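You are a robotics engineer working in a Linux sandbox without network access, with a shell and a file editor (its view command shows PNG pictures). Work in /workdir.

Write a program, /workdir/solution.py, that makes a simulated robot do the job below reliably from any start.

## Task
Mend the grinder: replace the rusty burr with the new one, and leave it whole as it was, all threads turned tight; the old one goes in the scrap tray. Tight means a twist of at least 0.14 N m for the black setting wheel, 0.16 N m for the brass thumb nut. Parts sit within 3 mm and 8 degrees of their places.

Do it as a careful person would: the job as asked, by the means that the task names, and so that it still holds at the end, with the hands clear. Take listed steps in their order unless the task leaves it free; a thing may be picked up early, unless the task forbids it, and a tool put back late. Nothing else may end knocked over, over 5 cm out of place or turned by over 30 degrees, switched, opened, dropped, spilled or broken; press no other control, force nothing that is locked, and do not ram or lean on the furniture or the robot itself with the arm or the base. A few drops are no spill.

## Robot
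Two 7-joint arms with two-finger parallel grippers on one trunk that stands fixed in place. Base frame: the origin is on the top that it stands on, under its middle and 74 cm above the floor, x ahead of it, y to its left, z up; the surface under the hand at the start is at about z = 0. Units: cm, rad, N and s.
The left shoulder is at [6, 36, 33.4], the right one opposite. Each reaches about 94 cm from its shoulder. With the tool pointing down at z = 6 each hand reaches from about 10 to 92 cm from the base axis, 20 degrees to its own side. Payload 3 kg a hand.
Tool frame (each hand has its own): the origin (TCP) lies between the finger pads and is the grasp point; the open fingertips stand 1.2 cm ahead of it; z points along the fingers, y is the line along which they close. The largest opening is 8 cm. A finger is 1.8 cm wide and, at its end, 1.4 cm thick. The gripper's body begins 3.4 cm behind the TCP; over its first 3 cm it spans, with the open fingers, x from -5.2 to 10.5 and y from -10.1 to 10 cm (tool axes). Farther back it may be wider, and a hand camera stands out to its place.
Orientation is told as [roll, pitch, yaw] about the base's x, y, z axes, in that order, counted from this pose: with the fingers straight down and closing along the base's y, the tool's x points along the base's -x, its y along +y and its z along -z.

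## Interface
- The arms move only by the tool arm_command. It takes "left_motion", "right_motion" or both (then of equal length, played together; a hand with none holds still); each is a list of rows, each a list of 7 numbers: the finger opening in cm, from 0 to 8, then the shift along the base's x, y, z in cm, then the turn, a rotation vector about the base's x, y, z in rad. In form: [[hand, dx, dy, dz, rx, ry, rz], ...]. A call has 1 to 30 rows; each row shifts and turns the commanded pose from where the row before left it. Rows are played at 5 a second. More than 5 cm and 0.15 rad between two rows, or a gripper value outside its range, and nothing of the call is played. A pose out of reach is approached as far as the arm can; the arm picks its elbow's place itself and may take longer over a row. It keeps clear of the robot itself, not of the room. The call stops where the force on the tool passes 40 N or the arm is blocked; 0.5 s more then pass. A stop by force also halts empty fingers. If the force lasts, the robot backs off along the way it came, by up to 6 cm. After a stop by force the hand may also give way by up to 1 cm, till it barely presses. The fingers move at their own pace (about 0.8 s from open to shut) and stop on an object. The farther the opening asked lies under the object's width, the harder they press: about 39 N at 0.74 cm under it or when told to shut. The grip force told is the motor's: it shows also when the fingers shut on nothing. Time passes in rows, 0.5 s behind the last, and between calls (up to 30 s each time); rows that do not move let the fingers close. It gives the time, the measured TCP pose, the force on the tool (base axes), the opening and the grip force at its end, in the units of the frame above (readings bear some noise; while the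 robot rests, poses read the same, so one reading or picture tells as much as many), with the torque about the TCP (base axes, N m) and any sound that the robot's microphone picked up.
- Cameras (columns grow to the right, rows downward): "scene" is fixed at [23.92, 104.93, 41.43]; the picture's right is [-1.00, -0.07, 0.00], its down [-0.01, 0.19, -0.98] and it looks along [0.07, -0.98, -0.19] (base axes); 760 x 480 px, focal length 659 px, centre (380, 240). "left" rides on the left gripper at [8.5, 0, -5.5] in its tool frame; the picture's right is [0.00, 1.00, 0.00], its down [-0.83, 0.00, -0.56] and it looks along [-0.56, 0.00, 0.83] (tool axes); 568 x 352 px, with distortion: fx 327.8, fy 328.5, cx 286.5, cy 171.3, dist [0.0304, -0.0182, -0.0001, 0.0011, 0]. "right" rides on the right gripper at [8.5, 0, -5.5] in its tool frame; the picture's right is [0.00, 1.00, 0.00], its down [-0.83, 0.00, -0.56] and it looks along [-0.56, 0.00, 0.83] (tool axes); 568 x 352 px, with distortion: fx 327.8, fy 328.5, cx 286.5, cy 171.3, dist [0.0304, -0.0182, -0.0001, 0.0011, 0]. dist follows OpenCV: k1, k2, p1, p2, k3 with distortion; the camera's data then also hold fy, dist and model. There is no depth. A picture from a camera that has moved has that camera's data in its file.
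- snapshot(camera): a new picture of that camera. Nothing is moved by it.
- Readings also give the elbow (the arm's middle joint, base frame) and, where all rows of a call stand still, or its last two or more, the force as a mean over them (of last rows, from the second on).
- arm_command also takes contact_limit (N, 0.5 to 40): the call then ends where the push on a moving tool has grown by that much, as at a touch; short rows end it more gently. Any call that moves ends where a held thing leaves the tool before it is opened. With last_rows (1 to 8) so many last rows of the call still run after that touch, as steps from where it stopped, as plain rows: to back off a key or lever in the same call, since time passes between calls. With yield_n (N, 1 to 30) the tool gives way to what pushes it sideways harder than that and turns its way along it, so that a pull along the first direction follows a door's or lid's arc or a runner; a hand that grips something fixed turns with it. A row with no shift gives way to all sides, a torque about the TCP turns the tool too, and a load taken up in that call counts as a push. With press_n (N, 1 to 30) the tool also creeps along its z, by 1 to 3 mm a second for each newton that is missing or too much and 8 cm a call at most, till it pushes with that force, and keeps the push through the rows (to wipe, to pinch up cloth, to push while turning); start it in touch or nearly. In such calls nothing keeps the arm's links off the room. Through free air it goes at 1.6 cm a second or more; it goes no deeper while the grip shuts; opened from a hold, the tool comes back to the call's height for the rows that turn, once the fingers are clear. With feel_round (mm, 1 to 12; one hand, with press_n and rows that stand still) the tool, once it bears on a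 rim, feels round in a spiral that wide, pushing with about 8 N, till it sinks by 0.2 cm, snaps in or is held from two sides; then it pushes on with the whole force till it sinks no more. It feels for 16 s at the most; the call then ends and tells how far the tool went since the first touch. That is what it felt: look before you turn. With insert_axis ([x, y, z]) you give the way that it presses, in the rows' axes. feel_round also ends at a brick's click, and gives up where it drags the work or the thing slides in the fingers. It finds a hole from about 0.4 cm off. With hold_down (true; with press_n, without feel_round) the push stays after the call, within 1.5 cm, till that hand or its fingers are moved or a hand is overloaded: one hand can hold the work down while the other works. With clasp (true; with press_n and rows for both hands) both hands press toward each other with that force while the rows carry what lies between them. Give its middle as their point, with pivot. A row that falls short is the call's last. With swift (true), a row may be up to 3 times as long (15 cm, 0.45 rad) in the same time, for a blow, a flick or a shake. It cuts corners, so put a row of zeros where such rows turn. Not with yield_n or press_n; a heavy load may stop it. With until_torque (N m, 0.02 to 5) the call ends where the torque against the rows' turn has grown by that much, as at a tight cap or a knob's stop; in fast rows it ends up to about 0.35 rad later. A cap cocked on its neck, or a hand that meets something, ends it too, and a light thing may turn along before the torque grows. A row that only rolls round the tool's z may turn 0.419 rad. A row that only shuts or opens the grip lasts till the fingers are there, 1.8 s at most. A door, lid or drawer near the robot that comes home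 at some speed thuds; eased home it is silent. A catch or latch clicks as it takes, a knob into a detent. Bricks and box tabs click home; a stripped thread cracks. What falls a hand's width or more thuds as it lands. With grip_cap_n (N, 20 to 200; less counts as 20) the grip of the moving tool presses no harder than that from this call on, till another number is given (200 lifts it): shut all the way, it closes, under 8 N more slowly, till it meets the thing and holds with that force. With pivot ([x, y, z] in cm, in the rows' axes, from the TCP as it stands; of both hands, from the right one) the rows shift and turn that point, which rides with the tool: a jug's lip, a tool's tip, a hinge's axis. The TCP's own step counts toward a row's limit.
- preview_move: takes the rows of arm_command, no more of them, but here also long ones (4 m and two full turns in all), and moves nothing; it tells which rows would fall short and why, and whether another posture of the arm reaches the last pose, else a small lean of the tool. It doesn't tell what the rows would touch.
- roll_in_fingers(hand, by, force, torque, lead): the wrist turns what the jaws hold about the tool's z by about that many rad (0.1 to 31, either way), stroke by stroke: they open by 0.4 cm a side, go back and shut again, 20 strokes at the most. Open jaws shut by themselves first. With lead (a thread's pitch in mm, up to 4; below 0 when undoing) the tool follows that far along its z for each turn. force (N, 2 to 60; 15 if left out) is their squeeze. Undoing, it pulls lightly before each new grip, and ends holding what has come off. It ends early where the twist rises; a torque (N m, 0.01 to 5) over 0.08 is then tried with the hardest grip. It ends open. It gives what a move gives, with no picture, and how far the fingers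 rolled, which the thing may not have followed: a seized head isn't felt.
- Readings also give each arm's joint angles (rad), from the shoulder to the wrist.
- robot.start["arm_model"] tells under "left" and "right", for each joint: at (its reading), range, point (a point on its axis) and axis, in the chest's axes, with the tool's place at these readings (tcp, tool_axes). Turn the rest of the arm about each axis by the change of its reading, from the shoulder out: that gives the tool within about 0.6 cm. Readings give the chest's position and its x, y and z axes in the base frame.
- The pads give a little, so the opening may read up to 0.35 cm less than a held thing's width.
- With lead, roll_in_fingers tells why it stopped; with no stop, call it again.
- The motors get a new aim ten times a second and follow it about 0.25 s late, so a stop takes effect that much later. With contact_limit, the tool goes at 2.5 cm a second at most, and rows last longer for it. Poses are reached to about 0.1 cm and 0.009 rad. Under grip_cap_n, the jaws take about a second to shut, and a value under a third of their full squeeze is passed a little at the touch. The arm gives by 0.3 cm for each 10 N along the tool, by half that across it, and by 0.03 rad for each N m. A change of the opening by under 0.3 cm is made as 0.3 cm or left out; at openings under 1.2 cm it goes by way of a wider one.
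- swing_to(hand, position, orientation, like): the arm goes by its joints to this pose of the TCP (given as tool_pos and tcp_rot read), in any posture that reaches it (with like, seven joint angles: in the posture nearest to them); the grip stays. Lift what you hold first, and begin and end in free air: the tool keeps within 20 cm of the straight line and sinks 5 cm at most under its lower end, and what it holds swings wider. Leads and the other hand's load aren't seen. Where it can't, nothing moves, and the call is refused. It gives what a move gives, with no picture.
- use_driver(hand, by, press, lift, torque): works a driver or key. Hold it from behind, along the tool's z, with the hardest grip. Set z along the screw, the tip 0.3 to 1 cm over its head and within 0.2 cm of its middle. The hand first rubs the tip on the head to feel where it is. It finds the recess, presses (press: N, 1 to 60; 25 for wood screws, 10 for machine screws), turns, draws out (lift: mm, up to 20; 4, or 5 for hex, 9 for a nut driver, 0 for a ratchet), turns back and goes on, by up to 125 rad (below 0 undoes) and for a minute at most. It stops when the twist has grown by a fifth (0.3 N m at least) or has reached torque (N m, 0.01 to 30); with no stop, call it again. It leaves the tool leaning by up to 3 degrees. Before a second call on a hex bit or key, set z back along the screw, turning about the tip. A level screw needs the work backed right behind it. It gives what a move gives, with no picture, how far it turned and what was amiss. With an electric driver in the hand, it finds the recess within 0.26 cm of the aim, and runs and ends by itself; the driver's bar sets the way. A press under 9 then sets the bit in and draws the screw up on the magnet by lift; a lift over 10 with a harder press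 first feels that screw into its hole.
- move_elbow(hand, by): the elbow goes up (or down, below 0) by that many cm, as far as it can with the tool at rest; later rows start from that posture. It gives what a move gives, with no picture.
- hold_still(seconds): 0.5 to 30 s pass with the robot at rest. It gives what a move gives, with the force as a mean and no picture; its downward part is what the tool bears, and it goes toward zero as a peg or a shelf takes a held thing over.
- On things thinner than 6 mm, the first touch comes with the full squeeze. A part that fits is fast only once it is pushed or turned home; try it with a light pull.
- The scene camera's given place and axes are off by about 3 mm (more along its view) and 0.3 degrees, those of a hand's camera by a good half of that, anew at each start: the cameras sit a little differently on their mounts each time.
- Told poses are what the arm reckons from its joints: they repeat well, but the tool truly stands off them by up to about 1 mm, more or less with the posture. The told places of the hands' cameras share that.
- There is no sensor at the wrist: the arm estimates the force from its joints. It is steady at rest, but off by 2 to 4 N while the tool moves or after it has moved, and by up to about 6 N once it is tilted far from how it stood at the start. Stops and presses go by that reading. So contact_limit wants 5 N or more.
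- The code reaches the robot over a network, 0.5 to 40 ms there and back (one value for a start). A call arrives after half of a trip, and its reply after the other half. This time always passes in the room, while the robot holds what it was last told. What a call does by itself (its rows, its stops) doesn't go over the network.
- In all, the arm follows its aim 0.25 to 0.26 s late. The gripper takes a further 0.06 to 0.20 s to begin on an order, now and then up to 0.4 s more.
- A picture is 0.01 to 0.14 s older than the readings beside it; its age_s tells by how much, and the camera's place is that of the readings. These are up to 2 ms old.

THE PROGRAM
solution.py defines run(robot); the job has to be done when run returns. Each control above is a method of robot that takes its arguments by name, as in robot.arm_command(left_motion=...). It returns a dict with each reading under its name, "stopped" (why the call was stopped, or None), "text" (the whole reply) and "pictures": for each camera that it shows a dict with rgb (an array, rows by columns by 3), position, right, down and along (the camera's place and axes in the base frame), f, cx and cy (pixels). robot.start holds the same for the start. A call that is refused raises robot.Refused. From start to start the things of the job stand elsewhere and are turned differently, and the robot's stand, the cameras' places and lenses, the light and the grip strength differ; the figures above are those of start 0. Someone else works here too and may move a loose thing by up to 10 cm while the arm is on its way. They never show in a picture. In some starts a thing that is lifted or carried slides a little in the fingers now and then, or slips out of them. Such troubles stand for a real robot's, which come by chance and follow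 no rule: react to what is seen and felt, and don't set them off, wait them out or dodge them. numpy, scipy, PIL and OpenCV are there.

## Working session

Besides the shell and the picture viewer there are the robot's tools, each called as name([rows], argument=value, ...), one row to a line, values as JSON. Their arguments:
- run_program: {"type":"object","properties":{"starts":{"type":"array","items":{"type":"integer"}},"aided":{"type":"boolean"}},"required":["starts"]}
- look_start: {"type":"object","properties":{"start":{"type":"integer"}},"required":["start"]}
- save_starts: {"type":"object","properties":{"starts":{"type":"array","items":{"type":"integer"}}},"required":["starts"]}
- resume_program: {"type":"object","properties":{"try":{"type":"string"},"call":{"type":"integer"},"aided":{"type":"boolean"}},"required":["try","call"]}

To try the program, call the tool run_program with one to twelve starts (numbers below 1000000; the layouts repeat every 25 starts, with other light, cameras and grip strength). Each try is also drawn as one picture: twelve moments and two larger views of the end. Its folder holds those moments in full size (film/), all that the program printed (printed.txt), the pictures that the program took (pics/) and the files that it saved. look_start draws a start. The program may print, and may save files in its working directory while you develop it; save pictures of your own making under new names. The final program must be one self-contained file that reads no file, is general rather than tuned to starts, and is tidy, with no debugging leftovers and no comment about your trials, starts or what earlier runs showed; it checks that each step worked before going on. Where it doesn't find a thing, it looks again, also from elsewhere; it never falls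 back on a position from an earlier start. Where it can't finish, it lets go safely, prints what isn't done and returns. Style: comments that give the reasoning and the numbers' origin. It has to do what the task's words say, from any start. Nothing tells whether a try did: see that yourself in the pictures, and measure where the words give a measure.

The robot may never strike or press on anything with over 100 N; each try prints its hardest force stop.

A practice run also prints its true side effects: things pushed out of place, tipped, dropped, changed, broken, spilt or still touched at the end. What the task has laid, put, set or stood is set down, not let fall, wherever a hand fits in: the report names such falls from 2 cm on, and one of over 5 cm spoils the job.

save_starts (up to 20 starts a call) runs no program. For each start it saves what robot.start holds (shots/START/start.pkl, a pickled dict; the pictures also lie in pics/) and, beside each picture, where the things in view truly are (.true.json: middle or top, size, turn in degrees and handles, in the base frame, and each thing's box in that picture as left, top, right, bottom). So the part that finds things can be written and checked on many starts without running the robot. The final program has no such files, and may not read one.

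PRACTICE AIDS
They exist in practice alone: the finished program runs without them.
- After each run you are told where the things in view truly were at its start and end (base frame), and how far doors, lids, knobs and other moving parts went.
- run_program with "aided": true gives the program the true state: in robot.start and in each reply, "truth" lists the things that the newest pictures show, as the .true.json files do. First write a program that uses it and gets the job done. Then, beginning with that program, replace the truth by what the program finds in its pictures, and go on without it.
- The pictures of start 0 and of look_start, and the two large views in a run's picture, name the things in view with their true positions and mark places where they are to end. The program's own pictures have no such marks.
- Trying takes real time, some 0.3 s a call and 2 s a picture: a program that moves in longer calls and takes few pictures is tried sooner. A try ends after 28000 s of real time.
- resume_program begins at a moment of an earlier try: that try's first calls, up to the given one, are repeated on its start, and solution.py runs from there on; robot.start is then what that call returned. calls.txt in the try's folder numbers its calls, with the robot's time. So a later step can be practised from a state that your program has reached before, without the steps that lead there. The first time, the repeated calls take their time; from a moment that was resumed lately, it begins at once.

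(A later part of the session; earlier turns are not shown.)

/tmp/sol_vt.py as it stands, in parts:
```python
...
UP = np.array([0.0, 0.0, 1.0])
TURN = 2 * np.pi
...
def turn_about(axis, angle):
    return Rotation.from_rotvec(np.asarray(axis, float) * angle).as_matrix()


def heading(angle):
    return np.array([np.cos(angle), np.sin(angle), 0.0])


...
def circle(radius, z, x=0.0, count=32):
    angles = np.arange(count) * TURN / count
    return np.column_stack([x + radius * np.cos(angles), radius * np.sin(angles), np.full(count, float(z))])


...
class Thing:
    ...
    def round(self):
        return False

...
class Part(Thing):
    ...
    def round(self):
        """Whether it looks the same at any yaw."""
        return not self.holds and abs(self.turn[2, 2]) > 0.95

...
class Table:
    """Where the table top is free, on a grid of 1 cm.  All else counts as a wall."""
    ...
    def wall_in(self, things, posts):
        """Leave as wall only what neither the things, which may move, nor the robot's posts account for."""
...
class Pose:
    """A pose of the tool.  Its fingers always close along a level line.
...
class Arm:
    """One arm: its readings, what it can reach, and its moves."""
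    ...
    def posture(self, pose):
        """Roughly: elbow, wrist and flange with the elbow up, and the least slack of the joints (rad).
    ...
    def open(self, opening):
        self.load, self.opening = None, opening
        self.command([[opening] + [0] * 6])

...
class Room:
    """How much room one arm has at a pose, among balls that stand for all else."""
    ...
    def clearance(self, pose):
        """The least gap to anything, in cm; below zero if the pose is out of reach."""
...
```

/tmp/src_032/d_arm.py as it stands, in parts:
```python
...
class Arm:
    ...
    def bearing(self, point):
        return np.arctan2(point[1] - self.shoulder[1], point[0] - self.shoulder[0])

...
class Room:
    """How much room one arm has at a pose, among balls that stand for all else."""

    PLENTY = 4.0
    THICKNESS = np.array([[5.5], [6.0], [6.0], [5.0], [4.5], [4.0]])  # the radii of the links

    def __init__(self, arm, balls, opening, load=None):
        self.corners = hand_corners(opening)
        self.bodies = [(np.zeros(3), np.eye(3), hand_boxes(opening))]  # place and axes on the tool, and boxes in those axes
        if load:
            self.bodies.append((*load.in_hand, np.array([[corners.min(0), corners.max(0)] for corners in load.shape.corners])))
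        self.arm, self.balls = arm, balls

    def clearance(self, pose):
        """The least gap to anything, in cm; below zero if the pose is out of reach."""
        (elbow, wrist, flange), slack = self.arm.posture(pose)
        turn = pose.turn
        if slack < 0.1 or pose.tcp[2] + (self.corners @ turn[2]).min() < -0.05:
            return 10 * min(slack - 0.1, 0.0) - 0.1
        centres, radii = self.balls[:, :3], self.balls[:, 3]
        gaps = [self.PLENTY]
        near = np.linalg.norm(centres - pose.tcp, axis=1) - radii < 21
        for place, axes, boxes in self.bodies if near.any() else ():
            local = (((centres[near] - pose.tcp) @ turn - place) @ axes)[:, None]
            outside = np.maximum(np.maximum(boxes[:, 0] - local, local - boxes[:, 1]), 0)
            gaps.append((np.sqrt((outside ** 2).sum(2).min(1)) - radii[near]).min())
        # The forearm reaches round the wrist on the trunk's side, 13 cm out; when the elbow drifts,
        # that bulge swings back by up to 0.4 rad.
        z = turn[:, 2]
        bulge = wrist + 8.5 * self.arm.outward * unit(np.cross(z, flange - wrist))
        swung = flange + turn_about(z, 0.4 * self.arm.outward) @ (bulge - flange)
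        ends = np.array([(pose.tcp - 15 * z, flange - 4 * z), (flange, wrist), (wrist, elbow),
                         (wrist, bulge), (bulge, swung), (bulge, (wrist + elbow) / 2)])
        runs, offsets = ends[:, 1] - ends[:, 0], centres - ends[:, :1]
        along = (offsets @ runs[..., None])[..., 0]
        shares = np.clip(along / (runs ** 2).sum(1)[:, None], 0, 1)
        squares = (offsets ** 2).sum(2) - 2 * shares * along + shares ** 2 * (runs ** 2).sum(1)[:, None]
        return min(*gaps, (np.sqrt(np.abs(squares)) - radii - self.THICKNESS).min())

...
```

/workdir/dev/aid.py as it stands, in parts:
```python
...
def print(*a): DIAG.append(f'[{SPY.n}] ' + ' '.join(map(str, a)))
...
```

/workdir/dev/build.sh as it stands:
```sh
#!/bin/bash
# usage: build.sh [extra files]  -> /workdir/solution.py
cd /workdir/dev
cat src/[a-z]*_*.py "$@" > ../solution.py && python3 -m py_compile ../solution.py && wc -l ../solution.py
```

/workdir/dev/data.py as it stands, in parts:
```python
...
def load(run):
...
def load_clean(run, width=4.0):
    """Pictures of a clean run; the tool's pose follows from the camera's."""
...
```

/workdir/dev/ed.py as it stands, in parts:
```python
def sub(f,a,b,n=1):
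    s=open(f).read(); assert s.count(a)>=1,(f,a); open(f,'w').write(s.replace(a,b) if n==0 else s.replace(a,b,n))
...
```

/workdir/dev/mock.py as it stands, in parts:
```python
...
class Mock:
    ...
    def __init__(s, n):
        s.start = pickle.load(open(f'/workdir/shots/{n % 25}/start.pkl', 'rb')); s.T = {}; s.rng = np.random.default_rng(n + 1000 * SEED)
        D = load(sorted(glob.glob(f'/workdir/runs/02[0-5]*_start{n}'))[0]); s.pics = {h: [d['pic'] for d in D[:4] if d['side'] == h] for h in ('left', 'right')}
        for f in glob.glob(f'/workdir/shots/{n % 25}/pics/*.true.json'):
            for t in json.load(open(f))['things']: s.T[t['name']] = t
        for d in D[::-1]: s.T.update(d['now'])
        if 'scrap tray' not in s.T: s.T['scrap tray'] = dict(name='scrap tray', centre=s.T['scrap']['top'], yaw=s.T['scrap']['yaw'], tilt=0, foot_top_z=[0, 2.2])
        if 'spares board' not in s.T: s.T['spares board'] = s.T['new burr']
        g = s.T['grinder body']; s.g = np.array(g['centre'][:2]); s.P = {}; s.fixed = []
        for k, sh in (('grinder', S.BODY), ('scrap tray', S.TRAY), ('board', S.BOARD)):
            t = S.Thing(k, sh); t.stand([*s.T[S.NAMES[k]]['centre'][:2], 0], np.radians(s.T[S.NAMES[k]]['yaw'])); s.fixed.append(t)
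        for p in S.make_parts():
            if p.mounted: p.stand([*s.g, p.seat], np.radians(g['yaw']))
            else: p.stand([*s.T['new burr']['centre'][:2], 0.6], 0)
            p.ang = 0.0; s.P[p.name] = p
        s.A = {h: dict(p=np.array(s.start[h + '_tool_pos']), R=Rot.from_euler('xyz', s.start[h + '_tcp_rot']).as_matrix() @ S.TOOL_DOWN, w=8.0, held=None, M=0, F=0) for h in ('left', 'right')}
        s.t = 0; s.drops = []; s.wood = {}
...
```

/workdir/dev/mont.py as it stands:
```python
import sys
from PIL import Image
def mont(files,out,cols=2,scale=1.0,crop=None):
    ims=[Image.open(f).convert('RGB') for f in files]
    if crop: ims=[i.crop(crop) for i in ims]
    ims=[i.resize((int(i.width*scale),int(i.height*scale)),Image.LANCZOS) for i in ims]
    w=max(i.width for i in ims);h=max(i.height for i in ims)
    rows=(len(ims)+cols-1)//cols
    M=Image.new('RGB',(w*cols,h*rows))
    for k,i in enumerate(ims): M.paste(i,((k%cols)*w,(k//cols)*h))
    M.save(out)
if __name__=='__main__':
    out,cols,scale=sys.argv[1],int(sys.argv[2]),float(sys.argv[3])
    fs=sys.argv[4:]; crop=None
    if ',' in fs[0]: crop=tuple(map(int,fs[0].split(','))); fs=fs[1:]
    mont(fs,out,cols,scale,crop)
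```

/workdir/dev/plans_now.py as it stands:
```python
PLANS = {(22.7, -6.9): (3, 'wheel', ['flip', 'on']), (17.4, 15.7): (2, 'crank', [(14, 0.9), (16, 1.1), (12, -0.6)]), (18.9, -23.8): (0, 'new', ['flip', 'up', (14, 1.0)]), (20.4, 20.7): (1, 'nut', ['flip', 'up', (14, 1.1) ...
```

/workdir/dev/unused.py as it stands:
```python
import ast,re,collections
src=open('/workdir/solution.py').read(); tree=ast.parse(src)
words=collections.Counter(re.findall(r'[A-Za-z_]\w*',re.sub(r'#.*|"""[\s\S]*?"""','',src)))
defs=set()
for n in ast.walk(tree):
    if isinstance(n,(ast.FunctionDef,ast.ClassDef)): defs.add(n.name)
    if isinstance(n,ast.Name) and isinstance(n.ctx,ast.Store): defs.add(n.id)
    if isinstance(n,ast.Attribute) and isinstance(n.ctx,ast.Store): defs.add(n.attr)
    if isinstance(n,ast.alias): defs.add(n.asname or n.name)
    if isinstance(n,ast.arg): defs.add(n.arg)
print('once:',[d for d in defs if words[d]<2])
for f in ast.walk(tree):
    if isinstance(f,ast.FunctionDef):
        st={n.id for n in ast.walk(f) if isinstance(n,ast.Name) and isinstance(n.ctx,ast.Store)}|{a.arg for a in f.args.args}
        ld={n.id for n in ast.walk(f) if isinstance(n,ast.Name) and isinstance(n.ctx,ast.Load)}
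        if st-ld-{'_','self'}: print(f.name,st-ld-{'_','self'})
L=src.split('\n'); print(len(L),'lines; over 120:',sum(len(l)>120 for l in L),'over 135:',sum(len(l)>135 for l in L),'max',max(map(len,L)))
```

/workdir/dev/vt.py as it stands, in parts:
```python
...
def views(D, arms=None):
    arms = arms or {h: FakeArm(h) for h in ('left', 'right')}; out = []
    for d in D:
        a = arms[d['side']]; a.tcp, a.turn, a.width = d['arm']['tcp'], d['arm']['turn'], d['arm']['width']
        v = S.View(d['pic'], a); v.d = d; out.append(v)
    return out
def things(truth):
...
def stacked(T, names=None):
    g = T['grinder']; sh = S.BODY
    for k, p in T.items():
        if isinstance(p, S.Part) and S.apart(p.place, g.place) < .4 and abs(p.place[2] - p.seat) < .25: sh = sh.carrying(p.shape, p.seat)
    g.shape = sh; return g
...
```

```bash
cd /workdir; cat dev/vt.py | head -40; cat > dev/t_lean.py <<'EOF'
import sys; sys.path.insert(0,'/workdir/dev')
from vt import *
from data import load_clean
import pickle
np.set_printoptions(precision=1,suppress=True,linewidth=200)
st0=pickle.load(open('/workdir/shots/22/start.pkl','rb'))
class R: start=st0
arms=[S.Arm(R,'left'),S.Arm(R,'right')]
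D=load('/workdir/runs/034_start122'); T=D[-1]['truth']; L=T['spice grinder leaflet']; print(L)
ims=[]
for name,DD in (('034',D[:4]),('032',load_clean('/workdir/runs/032_start122')[:4])):
    V=views(DD); tb=S.Table(V); TH=things(T); st=[stacked(TH)]+[TH[k] for k in ('scrap tray','board') if k in TH]
    tb.wall_in(st,[(0,0),(6,36),(6,-36)])
    pose=S.Pose(np.array([53.78,-34.38,2.48]),-4.14,.55)
    room=S.Room(arms[0],np.pad(tb.walls,((0,0),(0,1))),4.3)
    print(name,'clearance',room.clearance(pose),arms[0].posture(pose))
    c=np.array(L['centre'])*[1,1,0]; Rm=S.turn_about(S.UP,np.radians(L['yaw']))
    im=cv2.applyColorMap((tb.heights*6).astype(np.uint8),cv2.COLORMAP_VIRIDIS)[...,::-1].copy(); im=cv2.resize(im,None,fx=4,fy=4,interpolation=cv2.INTER_NEAREST)
    box=np.array([[21,-9.65,0],[21,9.65,0],[-21,9.65,0],[-21,-9.65,0]])@Rm.T+c
    P=lambda X:np.round((np.array(X)[:,1::-1]-tb.CORNER[::-1]+.5)*4).astype(np.int32)
    cv2.polylines(im,[P(box)],True,(255,0,0),1); cv2.polylines(im,[P([arms[0].shoulder,*arms[0].posture(pose)[0],pose.tcp])],False,(255,255,255),2); cv2.circle(im,tuple(P([[29,12,33]])[0].tolist()),4,(255,128,0),-1); ims.append(im)
cv2.imwrite('/workdir/v/lean.png',np.hstack(ims)[...,::-1])
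EOF
python3 dev/t_lean.py
```

```text
"""Helpers for trying the vision on stored pictures."""
import sys, importlib.util, subprocess, glob, numpy as np, cv2
sys.path.insert(0, '/workdir/dev')
from data import load
src = ''.join(open(f).read() for f in sorted(glob.glob('/workdir/dev/src/[a-z]*_*.py'), key=lambda f: f.split('/')[-1].split('_')[0]))
open('/tmp/sol_vt.py', 'w').write(src)
spec = importlib.util.spec_from_file_location('sol', '/tmp/sol_vt.py'); S = importlib.util.module_from_spec(spec); sys.modules['sol'] = S; spec.loader.exec_module(S)
np.set_printoptions(precision=2, suppress=True, linewidth=220)
NAMES = {'grinder': 'grinder body', 'scrap tray': 'scrap tray', 'board': 'spares board', 'thumb nut': 'brass thumb nut', 'crank': 'crank',
         'setting wheel': 'black setting wheel', 'hopper': 'brass hopper', 'rusty burr': 'rusty burr', 'new burr': 'new burr'}
class FakeArm:
    def __init__(s, side): s.side = side; s.mount = np.zeros(6); s.cast = None
    def reading(s, k): return s.width
def views(D, arms=None):
    arms = arms or {h: FakeArm(h) for h in ('left', 'right')}; out = []
    for d in D:
        a = arms[d['side']]; a.tcp, a.turn, a.width = d['arm']['tcp'], d['arm']['turn'], d['arm']['width']
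        v = S.View(d['pic'], a); v.d = d; out.append(v)
    return out
def things(truth):
    T = {t.name: t for t in (S.Thing('grinder', S.BODY), S.Thing('scrap tray', S.TRAY), S.Thing('board', S.BOARD), *S.make_parts())}
    for k in list(T):
        t = truth.get(NAMES[k])
        if t is None: del T[k]; continue
        c = np.array(t['centre'], float); yaw = np.radians(t['yaw'])
        if k == 'crank': c -= 3.585 * S.heading(yaw)
        c[2] = t['foot_top_z'][0]; T[k].stand(c, yaw); T[k].true_tilt = t['tilt']
    return T
PAL = dict(wood=(150, 100, 50), brass=(255, 220, 0), rust=(255, 0, 0), blue=(0, 0, 255), grey=(170, 170, 170), dark=(60, 60, 60), glare=(255, 255, 255))
def classes(v):
    im = np.zeros(v.rgb.shape, np.uint8); im[:] = (0, 120, 0)
    for k, c in PAL.items(): im[v.colours[k] > .5] = c
    return im
def overlay(v, th, others=(), z=1, crop=None, img=None):
    im = cv2.resize((v.rgb if img is None else img).astype(np.uint8), None, fx=z, fy=z, interpolation=cv2.INTER_CUBIC)
    P, N = v.outline(th, others); px = v.project(P); e = v.edge_strength(px, N)
    for p, s in zip((px + .5) * z - .5, e):
        cv2.circle(im, tuple(np.round(p * 16).astype(int)), 16 if z > 1.5 else 10, (0, 255, 0) if s > .4 else (255, 0, 255), -1, cv2.LINE_AA, 4)
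    if crop is not None:
        c = (v.project(th.world(th.shape.cloud.mean(0))) * z).astype(int)
{'name': 'spice grinder leaflet', 'centre': [50.1, -1.4, 13.3], 'size': [42.0, 19.3, 26.5], 'yaw': -40.0, 'tilt': 0, 'foot_top_z': [0.0, 26.5]}
034 clearance 4.0 (array([[ 24.4,   9.1,  35. ],
       [ 43.6, -19.1,  15.5],
       [ 47.9, -25.3,  20.1]]), np.float64(0.3552429015909719))
032 clearance 4.0 (array([[ 24.4,   9.1,  35. ],
       [ 43.6, -19.1,  15.5],
       [ 47.9, -25.3,  20.1]]), np.float64(0.3552429015909719))
```

View /workdir/v/lean.png

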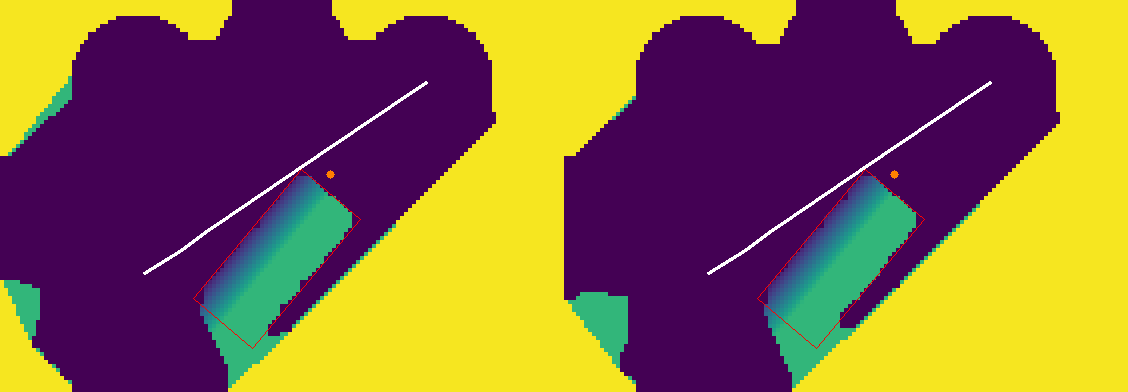

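```bash
cd /workdir; python3 - <<'EOF'
import pickle,numpy as np
from scipy.spatial.transform import Rotation as Rot
np.set_printoptions(precision=1,suppress=True,linewidth=200)
st=pickle.load(open('shots/22/start.pkl','rb')); m=st['arm_model']['left']
L=pickle.load(open('runs/034_start122/log.pkl','rb'))
for e in L:
    if e['n'] in (146,149,150,151):
        q=np.array(e['reply']['left_joint angles']); P=np.array(m['point'],float); Ax=np.array(m['axis'],float); tcp=np.array(m['tcp'],float)
        for i in range(7):
            R=Rot.from_rotvec(Ax[i]*(q[i]-m['at'][i])).as_matrix(); c=P[i].copy()
            P[i+1:]=(P[i+1:]-c)@R.T+c; Ax[i+1:]=Ax[i+1:]@R.T; tcp=(tcp-c)@R.T+c
        print(e['n'],(P+st['chest position'])[[3,4,6]].ravel(),tcp+st['chest position'],'j6 axis',Ax[5]*10,[k for k in e['reply'] if 'lean' in k])
        print({k:(v[0]) for k,v in e['belief'].items()})
EOF
```

```text
146 [ 29.   13.3  37.7  46.6 -17.5  20.8  50.8 -29.8  16. ] [ 53.7 -34.2   7.5] j6 axis [9.5 2.5 2. ] []
{'grinder': array([ 22.3, -13.7,   0. ]), 'scrap tray': array([ 53.5, -34. ,   0. ]), 'board': array([11.4,  5.1,  0. ]), 'thumb nut': array([ 35.2, -18.9,   0. ]), 'crank': array([ 30.1, -29.1,   0. ]), 'setting wheel': array([ 40.8, -15.2,   0. ]), 'hopper': array([  9.1, -18.8,   0. ]), 'rusty burr': array([ 22.3, -13.7,   7.7]), 'new burr': array([14.9,  5.5,  0.6])}
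149 [ 28.8  12.7  35.   46.5 -17.5  17.3  50.7 -29.8  12.5] [ 53.6 -34.2   4. ] j6 axis [9.5 2.5 1.9] []
{'grinder': array([ 22.3, -13.7,   0. ]), 'scrap tray': array([ 53.4, -33.8,   0. ]), 'board': array([11.4,  5.1,  0. ]), 'thumb nut': array([ 35.2, -18.9,   0. ]), 'crank': array([ 30.1, -29.1,   0. ]), 'setting wheel': array([ 40.8, -15.2,   0. ]), 'hopper': array([  9.1, -18.8,   0. ]), 'rusty burr': array([ 53.5, -34. ,   5.8]), 'new burr': array([14.9,  5.5,  0.6])}
150 [ 28.6  12.4  33.4  46.5 -17.7  15.7  50.9 -30.   11. ] [ 53.8 -34.4   2.5] j6 axis [9.5 2.6 1.9] ['the left forearm leant on something, up to 11 N']
{'grinder': array([ 22.3, -13.7,   0. ]), 'scrap tray': array([ 53.4, -33.8,   0. ]), 'board': array([11.4,  5.1,  0. ]), 'thumb nut': array([ 35.2, -18.9,   0. ]), 'crank': array([ 30.1, -29.1,   0. ]), 'setting wheel': array([ 40.8, -15.2,   0. ]), 'hopper': array([  9.1, -18.8,   0. ]), 'rusty burr': array([ 53.5, -34. ,   5.8]), 'new burr': array([14.9,  5.5,  0.6])}
151 [ 28.6  12.4  33.5  46.5 -17.6  15.7  50.8 -29.9  11. ] [ 53.8 -34.4   2.5] j6 axis [9.5 2.6 1.9] ['the left forearm leant on something, up to 9 N']
{'grinder': array([ 22.3, -13.7,   0. ]), 'scrap tray': array([ 53.4, -33.8,   0. ]), 'board': array([11.4,  5.1,  0. ]), 'thumb nut': array([ 35.2, -18.9,   0. ]), 'crank': array([ 30.1, -29.1,   0. ]), 'setting wheel': array([ 40.8, -15.2,   0. ]), 'hopper': array([  9.1, -18.8,   0. ]), 'rusty burr': array([ 53.6, -34.1,   0.8]), 'new burr': array([14.9,  5.5,  0.6])}
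```

```bash
cd /workdir; cat > dev/t_lean2.py <<'EOF'
import pickle,numpy as np,glob,re
from scipy.spatial.transform import Rotation as Rot
np.set_printoptions(precision=1,suppress=True,linewidth=200)
def fk(st,side,q):
    m=st['arm_model'][side]; P=np.array(m['point'],float); Ax=np.array(m['axis'],float)
    for i in range(7):
        R=Rot.from_rotvec(Ax[i]*(q[i]-m['at'][i])).as_matrix(); c=P[i].copy()
        P[i+1:]=(P[i+1:]-c)@R.T+c; Ax[i+1:]=Ax[i+1:]@R.T
    return P+st['chest position'],Ax
def gaps(pts,T):
    out={}
    for k,t in T.items():
        if 'size' not in t or 'centre' not in t: continue
        R=Rot.from_euler('z',t['yaw'],degrees=True).as_matrix(); L=(pts-np.array(t['centre']))@R
        d=np.maximum(np.abs(L)-np.array(t['size'])/2,0); d=np.linalg.norm(d,axis=1)
        if 'leaflet' in k: d=np.maximum(d,(-9.65+.577*pts[:,2]-L[:,1])*.866)
        if k=='grinder body': d=np.minimum(np.linalg.norm(np.maximum(np.abs(L+[0,0,4.8])-[5.5,5.5,3.5],0),axis=1),np.linalg.norm(np.maximum(np.abs(L)-[.4,.4,8.3],0),axis=1))
        out[k]=d.min()
    return ', '.join(f'{k} {v:.1f}' for k,v in sorted(out.items(),key=lambda kv:kv[1])[:2])
def disc(c,ax,r):
    u=np.cross(ax,[.1,.2,1]); u/=np.linalg.norm(u); v=np.cross(ax,u); a=np.linspace(0,6.28,24)[:,None]; return c+r*(np.cos(a)*u+np.sin(a)*v)
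if __name__=='__main__':
  for f in sorted(glob.glob('runs/*/diag.txt')):
    if 'leant' not in open(f).read(): continue
    run=f[:-9]; n=int(run.split('start')[1]); st=pickle.load(open(f'shots/{n%25}/start.pkl','rb')); T={}; done=0
    for e in pickle.load(open(run+'/log.pkl','rb')):
        T.update({t['name']:t for t in e['reply'].get('truth',[])})
        ks=[k for k in e['reply'] if 'leant' in k]
        if ks and done<2:
            done+=1; side='left' if 'left' in ks[0] else 'right'; P,Ax=fk(st,side,e['reply'][side+'_joint angles']); w=P[4]
            out=np.cross([0,0,1],w-P[0]); sg=np.sign(out@Ax[5])  # to the arm's left
            print(run[5:],e['n'],ks[0][4:],'wrist',w,'j6',Ax[5]*10,'q',np.array(e['reply'][side+'_joint angles']))
            print('    axis:',gaps(np.linspace(P[3],w,12),T),'| left cap:',gaps(disc(w+12*sg*Ax[5],Ax[5],4.5),T),'| right cap:',gaps(disc(w-12*sg*Ax[5],Ax[5],4.5),T))
EOF
python3 dev/t_lean2.py; python3 dev/mont.py v/m.png 2 1 runs/034_start122/film/02_80s.png runs/034_start122/film/06_367s.png runs/034_start122/film/08_710s.png runs/034_start122/film/00_0s.png
```

```text
025_start41 88 left forearm leant on something, up to 44 N wrist [35.8 -8.7 22.9] j6 [9.7 2.5 0.1] q [ 0.7  0.8  0.3  1.9 -0.4  0.6  1.3]
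    axis: crank 10.2, grinder body 12.4 | left cap: spice grinder leaflet 8.8, brass hopper 19.8 | right cap: crank 0.4, grinder body 4.8
025_start41 89 left forearm leant on something, up to 47 N wrist [35.9 -8.9 22.8] j6 [9.7 2.5 0.1] q [ 0.7  0.8  0.3  1.9 -0.4  0.6  1.3]
    axis: crank 10.2, grinder body 12.5 | left cap: spice grinder leaflet 8.9, brass hopper 19.8 | right cap: crank 0.3, grinder body 4.9
025_start43 89 left forearm leant on something, up to 44 N wrist [ 35.2 -14.8  22.8] j6 [9.4 3.3 0. ] q [ 0.9  0.8  0.2  1.7 -0.3  0.6 -0.1]
    axis: crank 9.0, brass hopper 12.0 | left cap: spice grinder leaflet 9.1, grinder body 19.2 | right cap: crank 1.7, grinder body 4.0
025_start43 90 left forearm leant on something, up to 47 N wrist [ 35.2 -15.   22.8] j6 [ 9.4  3.4 -0. ] q [ 0.9  0.8  0.2  1.7 -0.3  0.6 -0.1]
    axis: crank 8.9, brass hopper 11.9 | left cap: spice grinder leaflet 9.2, brass hopper 19.1 | right cap: crank 1.8, grinder body 4.1
025_start46 420 left forearm leant on something, up to 13 N wrist [35.  -8.4 22.2] j6 [ 8.8  4.7 -0. ] q [ 0.9  0.7  0.1  1.9 -0.1  0.5 -0.1]
    axis: crank 10.3, brass hopper 12.5 | left cap: spice grinder leaflet 8.6, grinder body 20.0 | right cap: crank 0.2, grinder body 4.6
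025_start46 422 left forearm leant on something, up to 12 N wrist [35.  -8.4 22.2] j6 [ 8.8  4.7 -0. ] q [ 0.9  0.7  0.1  1.9 -0.1  0.5 -0.1]
    axis: crank 10.3, brass hopper 12.5 | left cap: spice grinder leaflet 8.6, grinder body 20.0 | right cap: crank 0.2, grinder body 4.6
028_start44 300 right forearm leant on something, up to 52 N wrist [ 37.9 -14.4  13.3] j6 [-5.  -6.2 -6. ] q [-0.5  1.3  0.9  2.3 -2.7 -0.  -2.3]
    axis: scrap tray 11.1, spice grinder leaflet 14.2 | left cap: spice grinder leaflet 8.8, scrap tray 16.2 | right cap: scrap tray 0.4, brass thumb nut 20.3
028_start44 301 right forearm leant on something, up to 10 N wrist [ 37.1 -15.2  11.7] j6 [-6.2 -5.9 -5.2] q [-0.5  1.3  0.9  2.3 -2.6  0.  -2.4]
    axis: scrap tray 9.5, spice grinder leaflet 15.4 | left cap: spice grinder leaflet 7.0, scrap tray 13.0 | right cap: scrap tray 0.4, brass thumb nut 20.2
028_start49 65 left forearm leant on something, up to 115 N wrist [33.2 12.5 18. ] j6 [ 4.1 -5.   7.6] q [-0.6  1.4  1.1  2.5 -2.8  0.1 -2.1]
    axis: spice grinder leaflet 8.1, capsule tray 9.4 | left cap: spares board 10.8, spice grinder leaflet 12.4 | right cap: spice grinder leaflet 5.1, capsule coffee maker 16.6
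034_start122 150 left forearm leant on something, up to 11 N wrist [ 46.5 -17.7  15.7] j6 [9.5 2.6 1.9] q [ 0.7  1.3  0.4  1.  -0.8  0.4 -2.8]
    axis: spice grinder leaflet 11.1, black setting wheel 15.0 | left cap: spice grinder leaflet 1.4, scrap tray 16.6 | right cap: grinder body 7.0, brass thumb nut 7.3
034_start122 151 left forearm leant on something, up to 9 N wrist [ 46.5 -17.6  15.7] j6 [9.5 2.6 1.9] q [ 0.7  1.3  0.4  1.  -0.8  0.4 -2.8]
    axis: spice grinder leaflet 11.2, black setting wheel 15.0 | left cap: spice grinder leaflet 1.4, scrap tray 16.6 | right cap: grinder body 6.9, brass thumb nut 7.2
```

View /workdir/v/m.png

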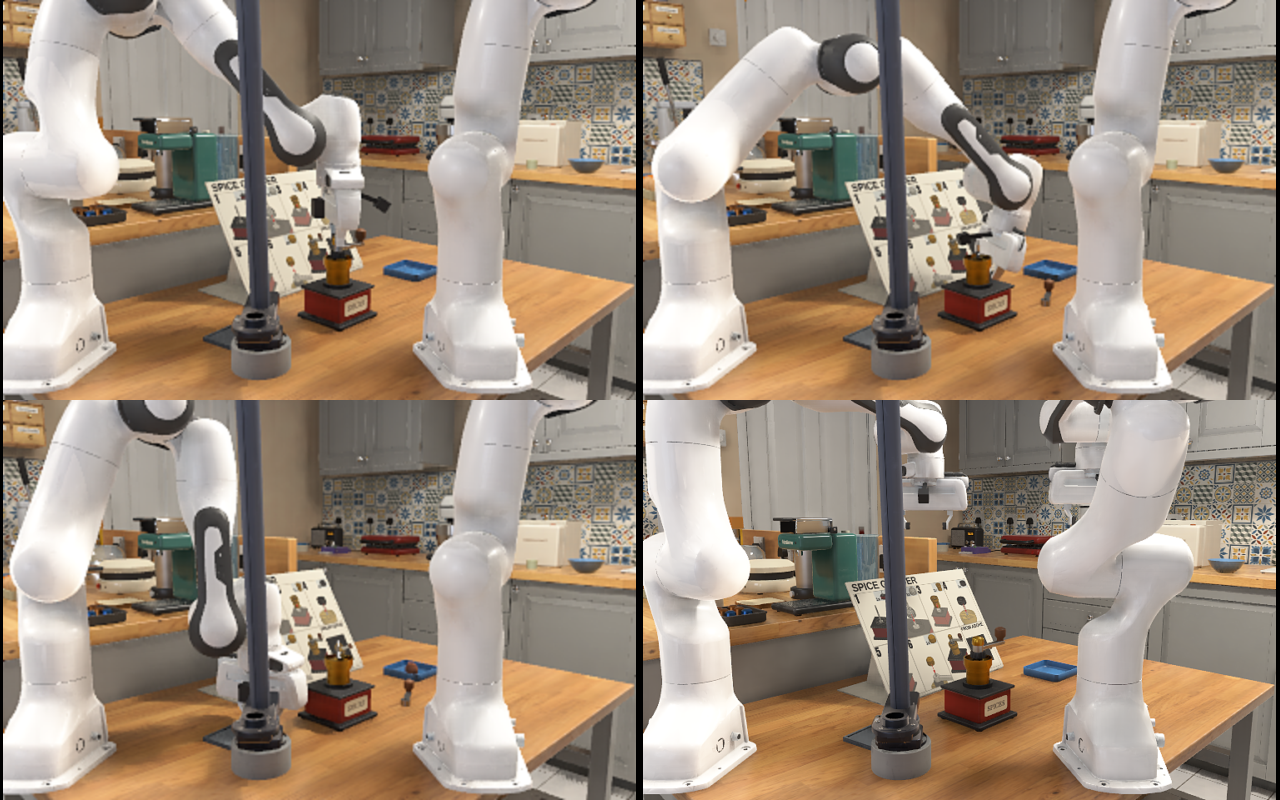

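```bash
cd /workdir; cat > dev/t_lean3.py <<'EOF'
import sys; sys.path.insert(0,'dev')
from t_lean2 import *
res=[]
for f in sorted(glob.glob('runs/02[5-9]*/log.pkl')+glob.glob('runs/03*/log.pkl')):
    run=f[:-8]; n=int(run.split('start')[1]); st=pickle.load(open(f'shots/{n%25}/start.pkl','rb')); L=pickle.load(open(f,'rb')); T={}
    for e in L: T.update({t['name']:t for t in e['reply'].get('truth',[]) if 'leaflet' in t['name'] or 'maker' in t['name'] and 'cord' not in t['name']})
    if not T: continue
    best=(99,)
    for e in L:
        if e['call']!='arm_command': continue
        side='left' if 'left_motion' in e['kw'] else 'right'
        if e['reply'][side+'_elbow'][2]>48: continue
        P,Ax=fk(st,side,e['reply'][side+'_joint angles'])
        pts=np.vstack([disc(P[3]+k*Ax[3],Ax[3],5) for k in (-10.5,-6,0,6,10.5)]); g=gaps(pts,T); d=float(g.split(',')[0].split()[-1])
        if d<best[0]: best=(d,e['n'],side,e['tag'],g,P[3].round(),[k for k in e['reply'] if 'leant' in k])
    if best[0]<9: print(run[5:],*best)
EOF
python3 dev/t_lean3.py | cut -c1-230; cat dev/plans.py | head -30; cat dev/mocks.sh
```

```text
025_start29 8.9 205 left put the rusty burr in the tray spice grinder leaflet 8.9, capsule coffee maker 16.7 [29. 13. 40.] []
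025_start41 6.9 206 left put the rusty burr in the tray spice grinder leaflet 6.9, capsule coffee maker 17.4 [28. 13. 40.] []
025_start43 8.1 208 left put the rusty burr in the tray spice grinder leaflet 8.1, capsule coffee maker 14.3 [27. 11. 37.] []
026_start27 6.3 302 left put on the new burr capsule coffee maker 6.3, spice grinder leaflet 23.3 [35. 52. 36.] []
026_start41 7.0 204 left put the rusty burr in the tray spice grinder leaflet 7.0, capsule coffee maker 17.5 [28. 13. 40.] []
027_start52 6.6 216 left put on the new burr capsule coffee maker 6.6, spice grinder leaflet 23.4 [35. 52. 35.] []
027_start58 8.2 203 left put the rusty burr in the tray spice grinder leaflet 8.2, capsule coffee maker 19.0 [23.  8. 34.] []
027_start59 8.7 206 left put the rusty burr in the tray spice grinder leaflet 8.7, capsule coffee maker 16.0 [29. 13. 38.] []
028_start49 3.2 68 left flip the new burr capsule coffee maker 3.2, spice grinder leaflet 20.0 [37. 36. 42.] []
028_start52 6.5 223 left put on the new burr capsule coffee maker 6.5, spice grinder leaflet 23.4 [35. 52. 35.] []
029_start66 6.5 206 left put the rusty burr in the tray spice grinder leaflet 6.5, capsule coffee maker 16.8 [28. 13. 40.] []
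029_start68 7.7 212 left put the rusty burr in the tray spice grinder leaflet 7.7, capsule coffee maker 13.8 [27. 11. 37.] []
029_start70 7.9 307 left put on the setting wheel spice grinder leaflet 7.9, capsule coffee maker 14.0 [30. 15. 41.] []
029_start71 8.0 338 left put on the setting wheel spice grinder leaflet 8.0, capsule coffee maker 16.3 [29. 14. 41.] []
031_start108 7.2 225 left put the rusty burr in the tray spice grinder leaflet 7.2, capsule coffee maker 17.8 [24.  9. 34.] []
034_start122 0.7 150 left put the rusty burr in the tray spice grinder leaflet 0.7, capsule coffee maker 12.2 [29. 12. 33.] ['the left forearm leant on something, up to 11 N']
"""python3 plans.py '{start: plan}' -> dev/plans_now.py"""
import sys, json, glob
P = eval(sys.argv[1]); out = {}
for n, plan in P.items():
    g = [t['centre'] for f in glob.glob(f'/workdir/shots/{n % 25}/pics/*.true.json') for t in json.load(open(f))['things'] if t['name'] == 'grinder body'][0]
    out[tuple(g[:2])] = plan
open('/workdir/dev/plans_now.py', 'w').write(f'PLANS = {out!r}\n'); print(out)
#!/bin/bash
cd /workdir; a=("$@"); h=$(( (${#a[@]}+1)/2 ))
OMP_NUM_THREADS=1 python3 dev/mock.py "${a[@]:0:$h}" > /tmp/o1 2>&1 & OMP_NUM_THREADS=1 python3 dev/mock.py "${a[@]:$h}" > /tmp/o2 2>&1; wait; cat /tmp/o1 /tmp/o2 | cut -c1-300 | head -40
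```

```bash
cd /workdir; dev/build.sh aid.py; time dev/mocks.sh $(seq 25 46) 49 > /tmp/base_mock.txt; cut -c1-150 /tmp/base_mock.txt; tail -5 dev/mock.py
```

```text
1977 ../solution.py
25 rrrrrrrrrrrr WHOLE [443] DONE cpu 34 leaf 2.5 t 594 calls 443 retries 0 []
26 llllllllllll WHOLE [443] DONE cpu 36 leaf 5.7 t 600 calls 443 retries 0 []
27 llllllllllll WHOLE [446] DONE cpu 50 leaf 4.8 t 593 calls 446 retries 0 []
28 llllllllllll WHOLE [444] DONE cpu 35 leaf 5.7 t 589 calls 444 retries 0 []
29 llllllllllll WHOLE [443] DONE cpu 34 leaf 3.7 t 592 calls 443 retries 0 []
30 rrrrrrlrrrrr WHOLE [461] DONE cpu 35 leaf 4.7 t 617 calls 461 retries 0 []
31 llllllllllll WHOLE [445] DONE cpu 40 leaf 2.6 t 583 calls 445 retries 0 []
32 rrrrrrrrrrrr WHOLE [442] DONE cpu 35 leaf 3.2 t 589 calls 442 retries 0 []
33 llllllllllll WHOLE [445] DONE cpu 29 leaf 1.9 t 591 calls 445 retries 0 []
34 llllllllllll WHOLE [441] DONE cpu 40 leaf 3.0 t 582 calls 441 retries 0 []
35 rrrrrrlrrrrr WHOLE [462] DONE cpu 39 leaf 4.6 t 615 calls 462 retries 0 []
36 llllllllllll WHOLE [443] DONE cpu 38 leaf 4.4 t 583 calls 443 retries 0 []
37 rrrrrrrrrrrr WHOLE [441] DONE cpu 37 leaf 5.0 t 587 calls 441 retries 0 []
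38 rrrrrrlrrrrr WHOLE [460] DONE cpu 35 leaf 4.5 t 615 calls 460 retries 0 []
39 llllllllllll WHOLE [444] DONE cpu 33 leaf 0.7 t 583 calls 444 retries 0 []
40 llllllllllll WHOLE [446] DONE cpu 39 leaf 2.1 t 593 calls 446 retries 0 []
41 llllllrlllll WHOLE [464] DONE cpu 42 leaf 2.3 t 611 calls 464 retries 0 []
42 rrrrrrrrrrrr WHOLE [443] DONE cpu 35 leaf 5.7 t 590 calls 443 retries 0 []
43 llllllllllll WHOLE [443] DONE cpu 53 leaf 3.3 t 584 calls 443 retries 0 []
44 rrrrrrlrrrrr WHOLE [461] DONE cpu 34 leaf 5.3 t 623 calls 461 retries 0 []
45 llllllllllll WHOLE [442] DONE cpu 31 leaf 4.5 t 584 calls 442 retries 0 []
46 llllllllllll WHOLE [442] DONE cpu 41 leaf 2.7 t 580 calls 442 retries 0 []
49 llllllllllll WHOLE [560] DONE cpu 37 leaf 3.2 t 692 calls 560 retries 0 []
        with contextlib.redirect_stdout(buf): S.run(m)
        out = list(S.DIAG); open(f'/tmp/mock{n}.txt', 'w').write('\n'.join(out) + '\n')
        arms = ''.join(l.split()[-1] for l in out if ' ok t=' in l)
        ok = all(S.apart(p.place, m.g) < .3 and abs(p.place[2] - p.seat) < .3 and p.tilt < .1 for k, p in m.P.items() if k != 'rusty burr') and m.level(m.P['rusty burr'].place) == .4
        print(n, arms, 'WHOLE' if ok else 'not whole', out[-1].replace('\n',' ')[-130:], 'leaf %.1f' % getattr(m, 'least', 99), 't', int(m.t), 'calls', len(S.LOG), 'retries', sum('Trying' in l for l in out), m.drops)
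real	7m37.211s
user	14m14.153s
sys	0m18.949s
```

```bash
cd /workdir; cat > /tmp/e2.py <<'EOF'
import sys; sys.path.insert(0,'dev')
from ed import *
sub(D,"THICKNESS = np.array([[5.5], [6.0], [6.0], [5.0], [4.5], [4.0]])","THICKNESS = np.array([[5.5], [6.0], [6.0], [5.0], [4.5], [4.0], [6.0]])")
sub(D,"""        ends = np.array([(pose.tcp - 15 * z, flange - 4 * z), (flange, wrist), (wrist, elbow),
                         (wrist, bulge), (bulge, swung), (bulge, (wrist + elbow) / 2)])
""","""        # The elbow's housing reaches 11 cm to each side, and it drifts outward and down by some 6 cm.
        outside = self.arm.outward * heading(self.arm.bearing(wrist) + TURN / 4)
        ends = np.array([(pose.tcp - 15 * z, flange - 4 * z), (flange, wrist), (wrist, elbow),
                         (wrist, bulge), (bulge, swung), (bulge, (wrist + elbow) / 2),
                         (elbow - 5 * outside, elbow + 10 * outside - 3 * UP)])
""")
sub('/workdir/dev/mock.py',"glob.glob(f'/workdir/runs/02[0-5]*_start{n}'))[0]","glob.glob(f'/workdir/runs/02[0-5]*_start{n}') or [f[:-8] for f in glob.glob(f'/workdir/runs/0[23]*_start{n}/log.pkl')])[0]")
EOF
python3 /tmp/e2.py; grep -n "outside" dev/src/d_arm.py; ls runs/*/log.pkl | sed 's/.*start//;s/.log.pkl//' | awk '$1%25==22||$1%25==23' | sort -u | xargs
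```

```text
321:            outside = np.maximum(np.maximum(boxes[:, 0] - local, local - boxes[:, 1]), 0)
322:            gaps.append((np.sqrt((outside ** 2).sum(2).min(1)) - radii[near]).min())
329:        outside = self.arm.outward * heading(self.arm.bearing(wrist) + TURN / 4)
332:                         (elbow - 5 * outside, elbow + 10 * outside - 3 * UP)])
122
```

```bash
cd /workdir; sed -i '329s/outside =/aside =/;332s/outside/aside/g' dev/src/d_arm.py; dev/build.sh aid.py; time dev/mocks.sh $(seq 25 46) 49 122 > /tmp/new_mock.txt; cut -c1-150 /tmp/new_mock.txt; ls -d runs/*start23 runs/*start48 runs/*start73 runs/*start98 runs/*start123 runs/*start47 runs/*start22 2>/dev/null
```

```text
1980 ../solution.py
25 rrrrrrrrrrrr WHOLE [443] DONE cpu 39 leaf 2.5 t 594 calls 443 retries 0 []
26 llllllllllll WHOLE [443] DONE cpu 35 leaf 5.7 t 600 calls 443 retries 0 []
27 llllllllllll WHOLE [446] DONE cpu 55 leaf 4.8 t 593 calls 446 retries 0 []
28 llllllllllll WHOLE [444] DONE cpu 36 leaf 5.7 t 589 calls 444 retries 0 []
29 llllllllllll WHOLE [443] DONE cpu 35 leaf 3.7 t 592 calls 443 retries 0 []
30 rrrrrrlrrrrr WHOLE [461] DONE cpu 37 leaf 4.7 t 617 calls 461 retries 0 []
31 llllllllllll WHOLE [445] DONE cpu 40 leaf 2.6 t 583 calls 445 retries 0 []
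32 rrrrrrrrrrrr WHOLE [442] DONE cpu 36 leaf 3.2 t 589 calls 442 retries 0 []
33 llllllllllll WHOLE [445] DONE cpu 39 leaf 1.9 t 591 calls 445 retries 0 []
34 llllllllllll WHOLE [441] DONE cpu 39 leaf 3.0 t 582 calls 441 retries 0 []
35 rrrrrrlrrrrr WHOLE [462] DONE cpu 36 leaf 4.6 t 615 calls 462 retries 0 []
36 llllllllllll WHOLE [443] DONE cpu 36 leaf 4.4 t 583 calls 443 retries 0 []
37 rrrrrrrrrrrr WHOLE [441] DONE cpu 36 leaf 5.0 t 587 calls 441 retries 0 []
38 rrrrrrlrrrrr WHOLE [460] DONE cpu 34 leaf 4.5 t 615 calls 460 retries 0 []
39 llllllllllll WHOLE [444] DONE cpu 40 leaf 0.7 t 583 calls 444 retries 0 []
40 lllllrrlllll WHOLE [462] DONE cpu 41 leaf 2.1 t 616 calls 462 retries 0 []
41 llllllrlllll WHOLE [464] DONE cpu 41 leaf 2.3 t 611 calls 464 retries 0 []
42 rrrrrrrrrrrr WHOLE [443] DONE cpu 39 leaf 5.7 t 590 calls 443 retries 0 []
43 llllllllllll WHOLE [443] DONE cpu 54 leaf 3.3 t 584 calls 443 retries 0 []
44 rrrrrrlrrrrr WHOLE [461] DONE cpu 34 leaf 5.3 t 623 calls 461 retries 0 []
45 llllllllllll WHOLE [442] DONE cpu 32 leaf 4.5 t 584 calls 442 retries 0 []
46 llllllllllll WHOLE [442] DONE cpu 37 leaf 2.7 t 580 calls 442 retries 0 []
49 llllllllllll WHOLE [560] DONE cpu 36 leaf 3.2 t 692 calls 560 retries 0 []
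122 lllllrrlllll WHOLE [476] DONE cpu 50 leaf 2.9 t 628 calls 476 retries 1 []
runs/032_start123
real	8m4.207s
user	15m25.965s
sys	0m18.498s
```

```bash
cd /workdir; grep -v " ok t=" /tmp/mock122.txt | cut -c1-200; python3 dev/unused.py
```

```text
   low 96 see grinder 0.42
   low 108 see crank 0.37
[108] Trying again: the crank is not where it was.
   recognise 122 crank q 1.02 views 2 at [ 34.5 -30.2   1.7] tilt 1 yaw -15; true [34.5, -30.2, 1.7] 2 -15 edges 0.72
[357] The setting wheel is tight, at 0.30 N m.
[466] The thumb nut is tight, at 0.30 N m.
[476] DONE cpu 50
once: ['__getattr__']
run {'SPY'}
1981 lines; over 120: 46 over 135: 10 max 272
```

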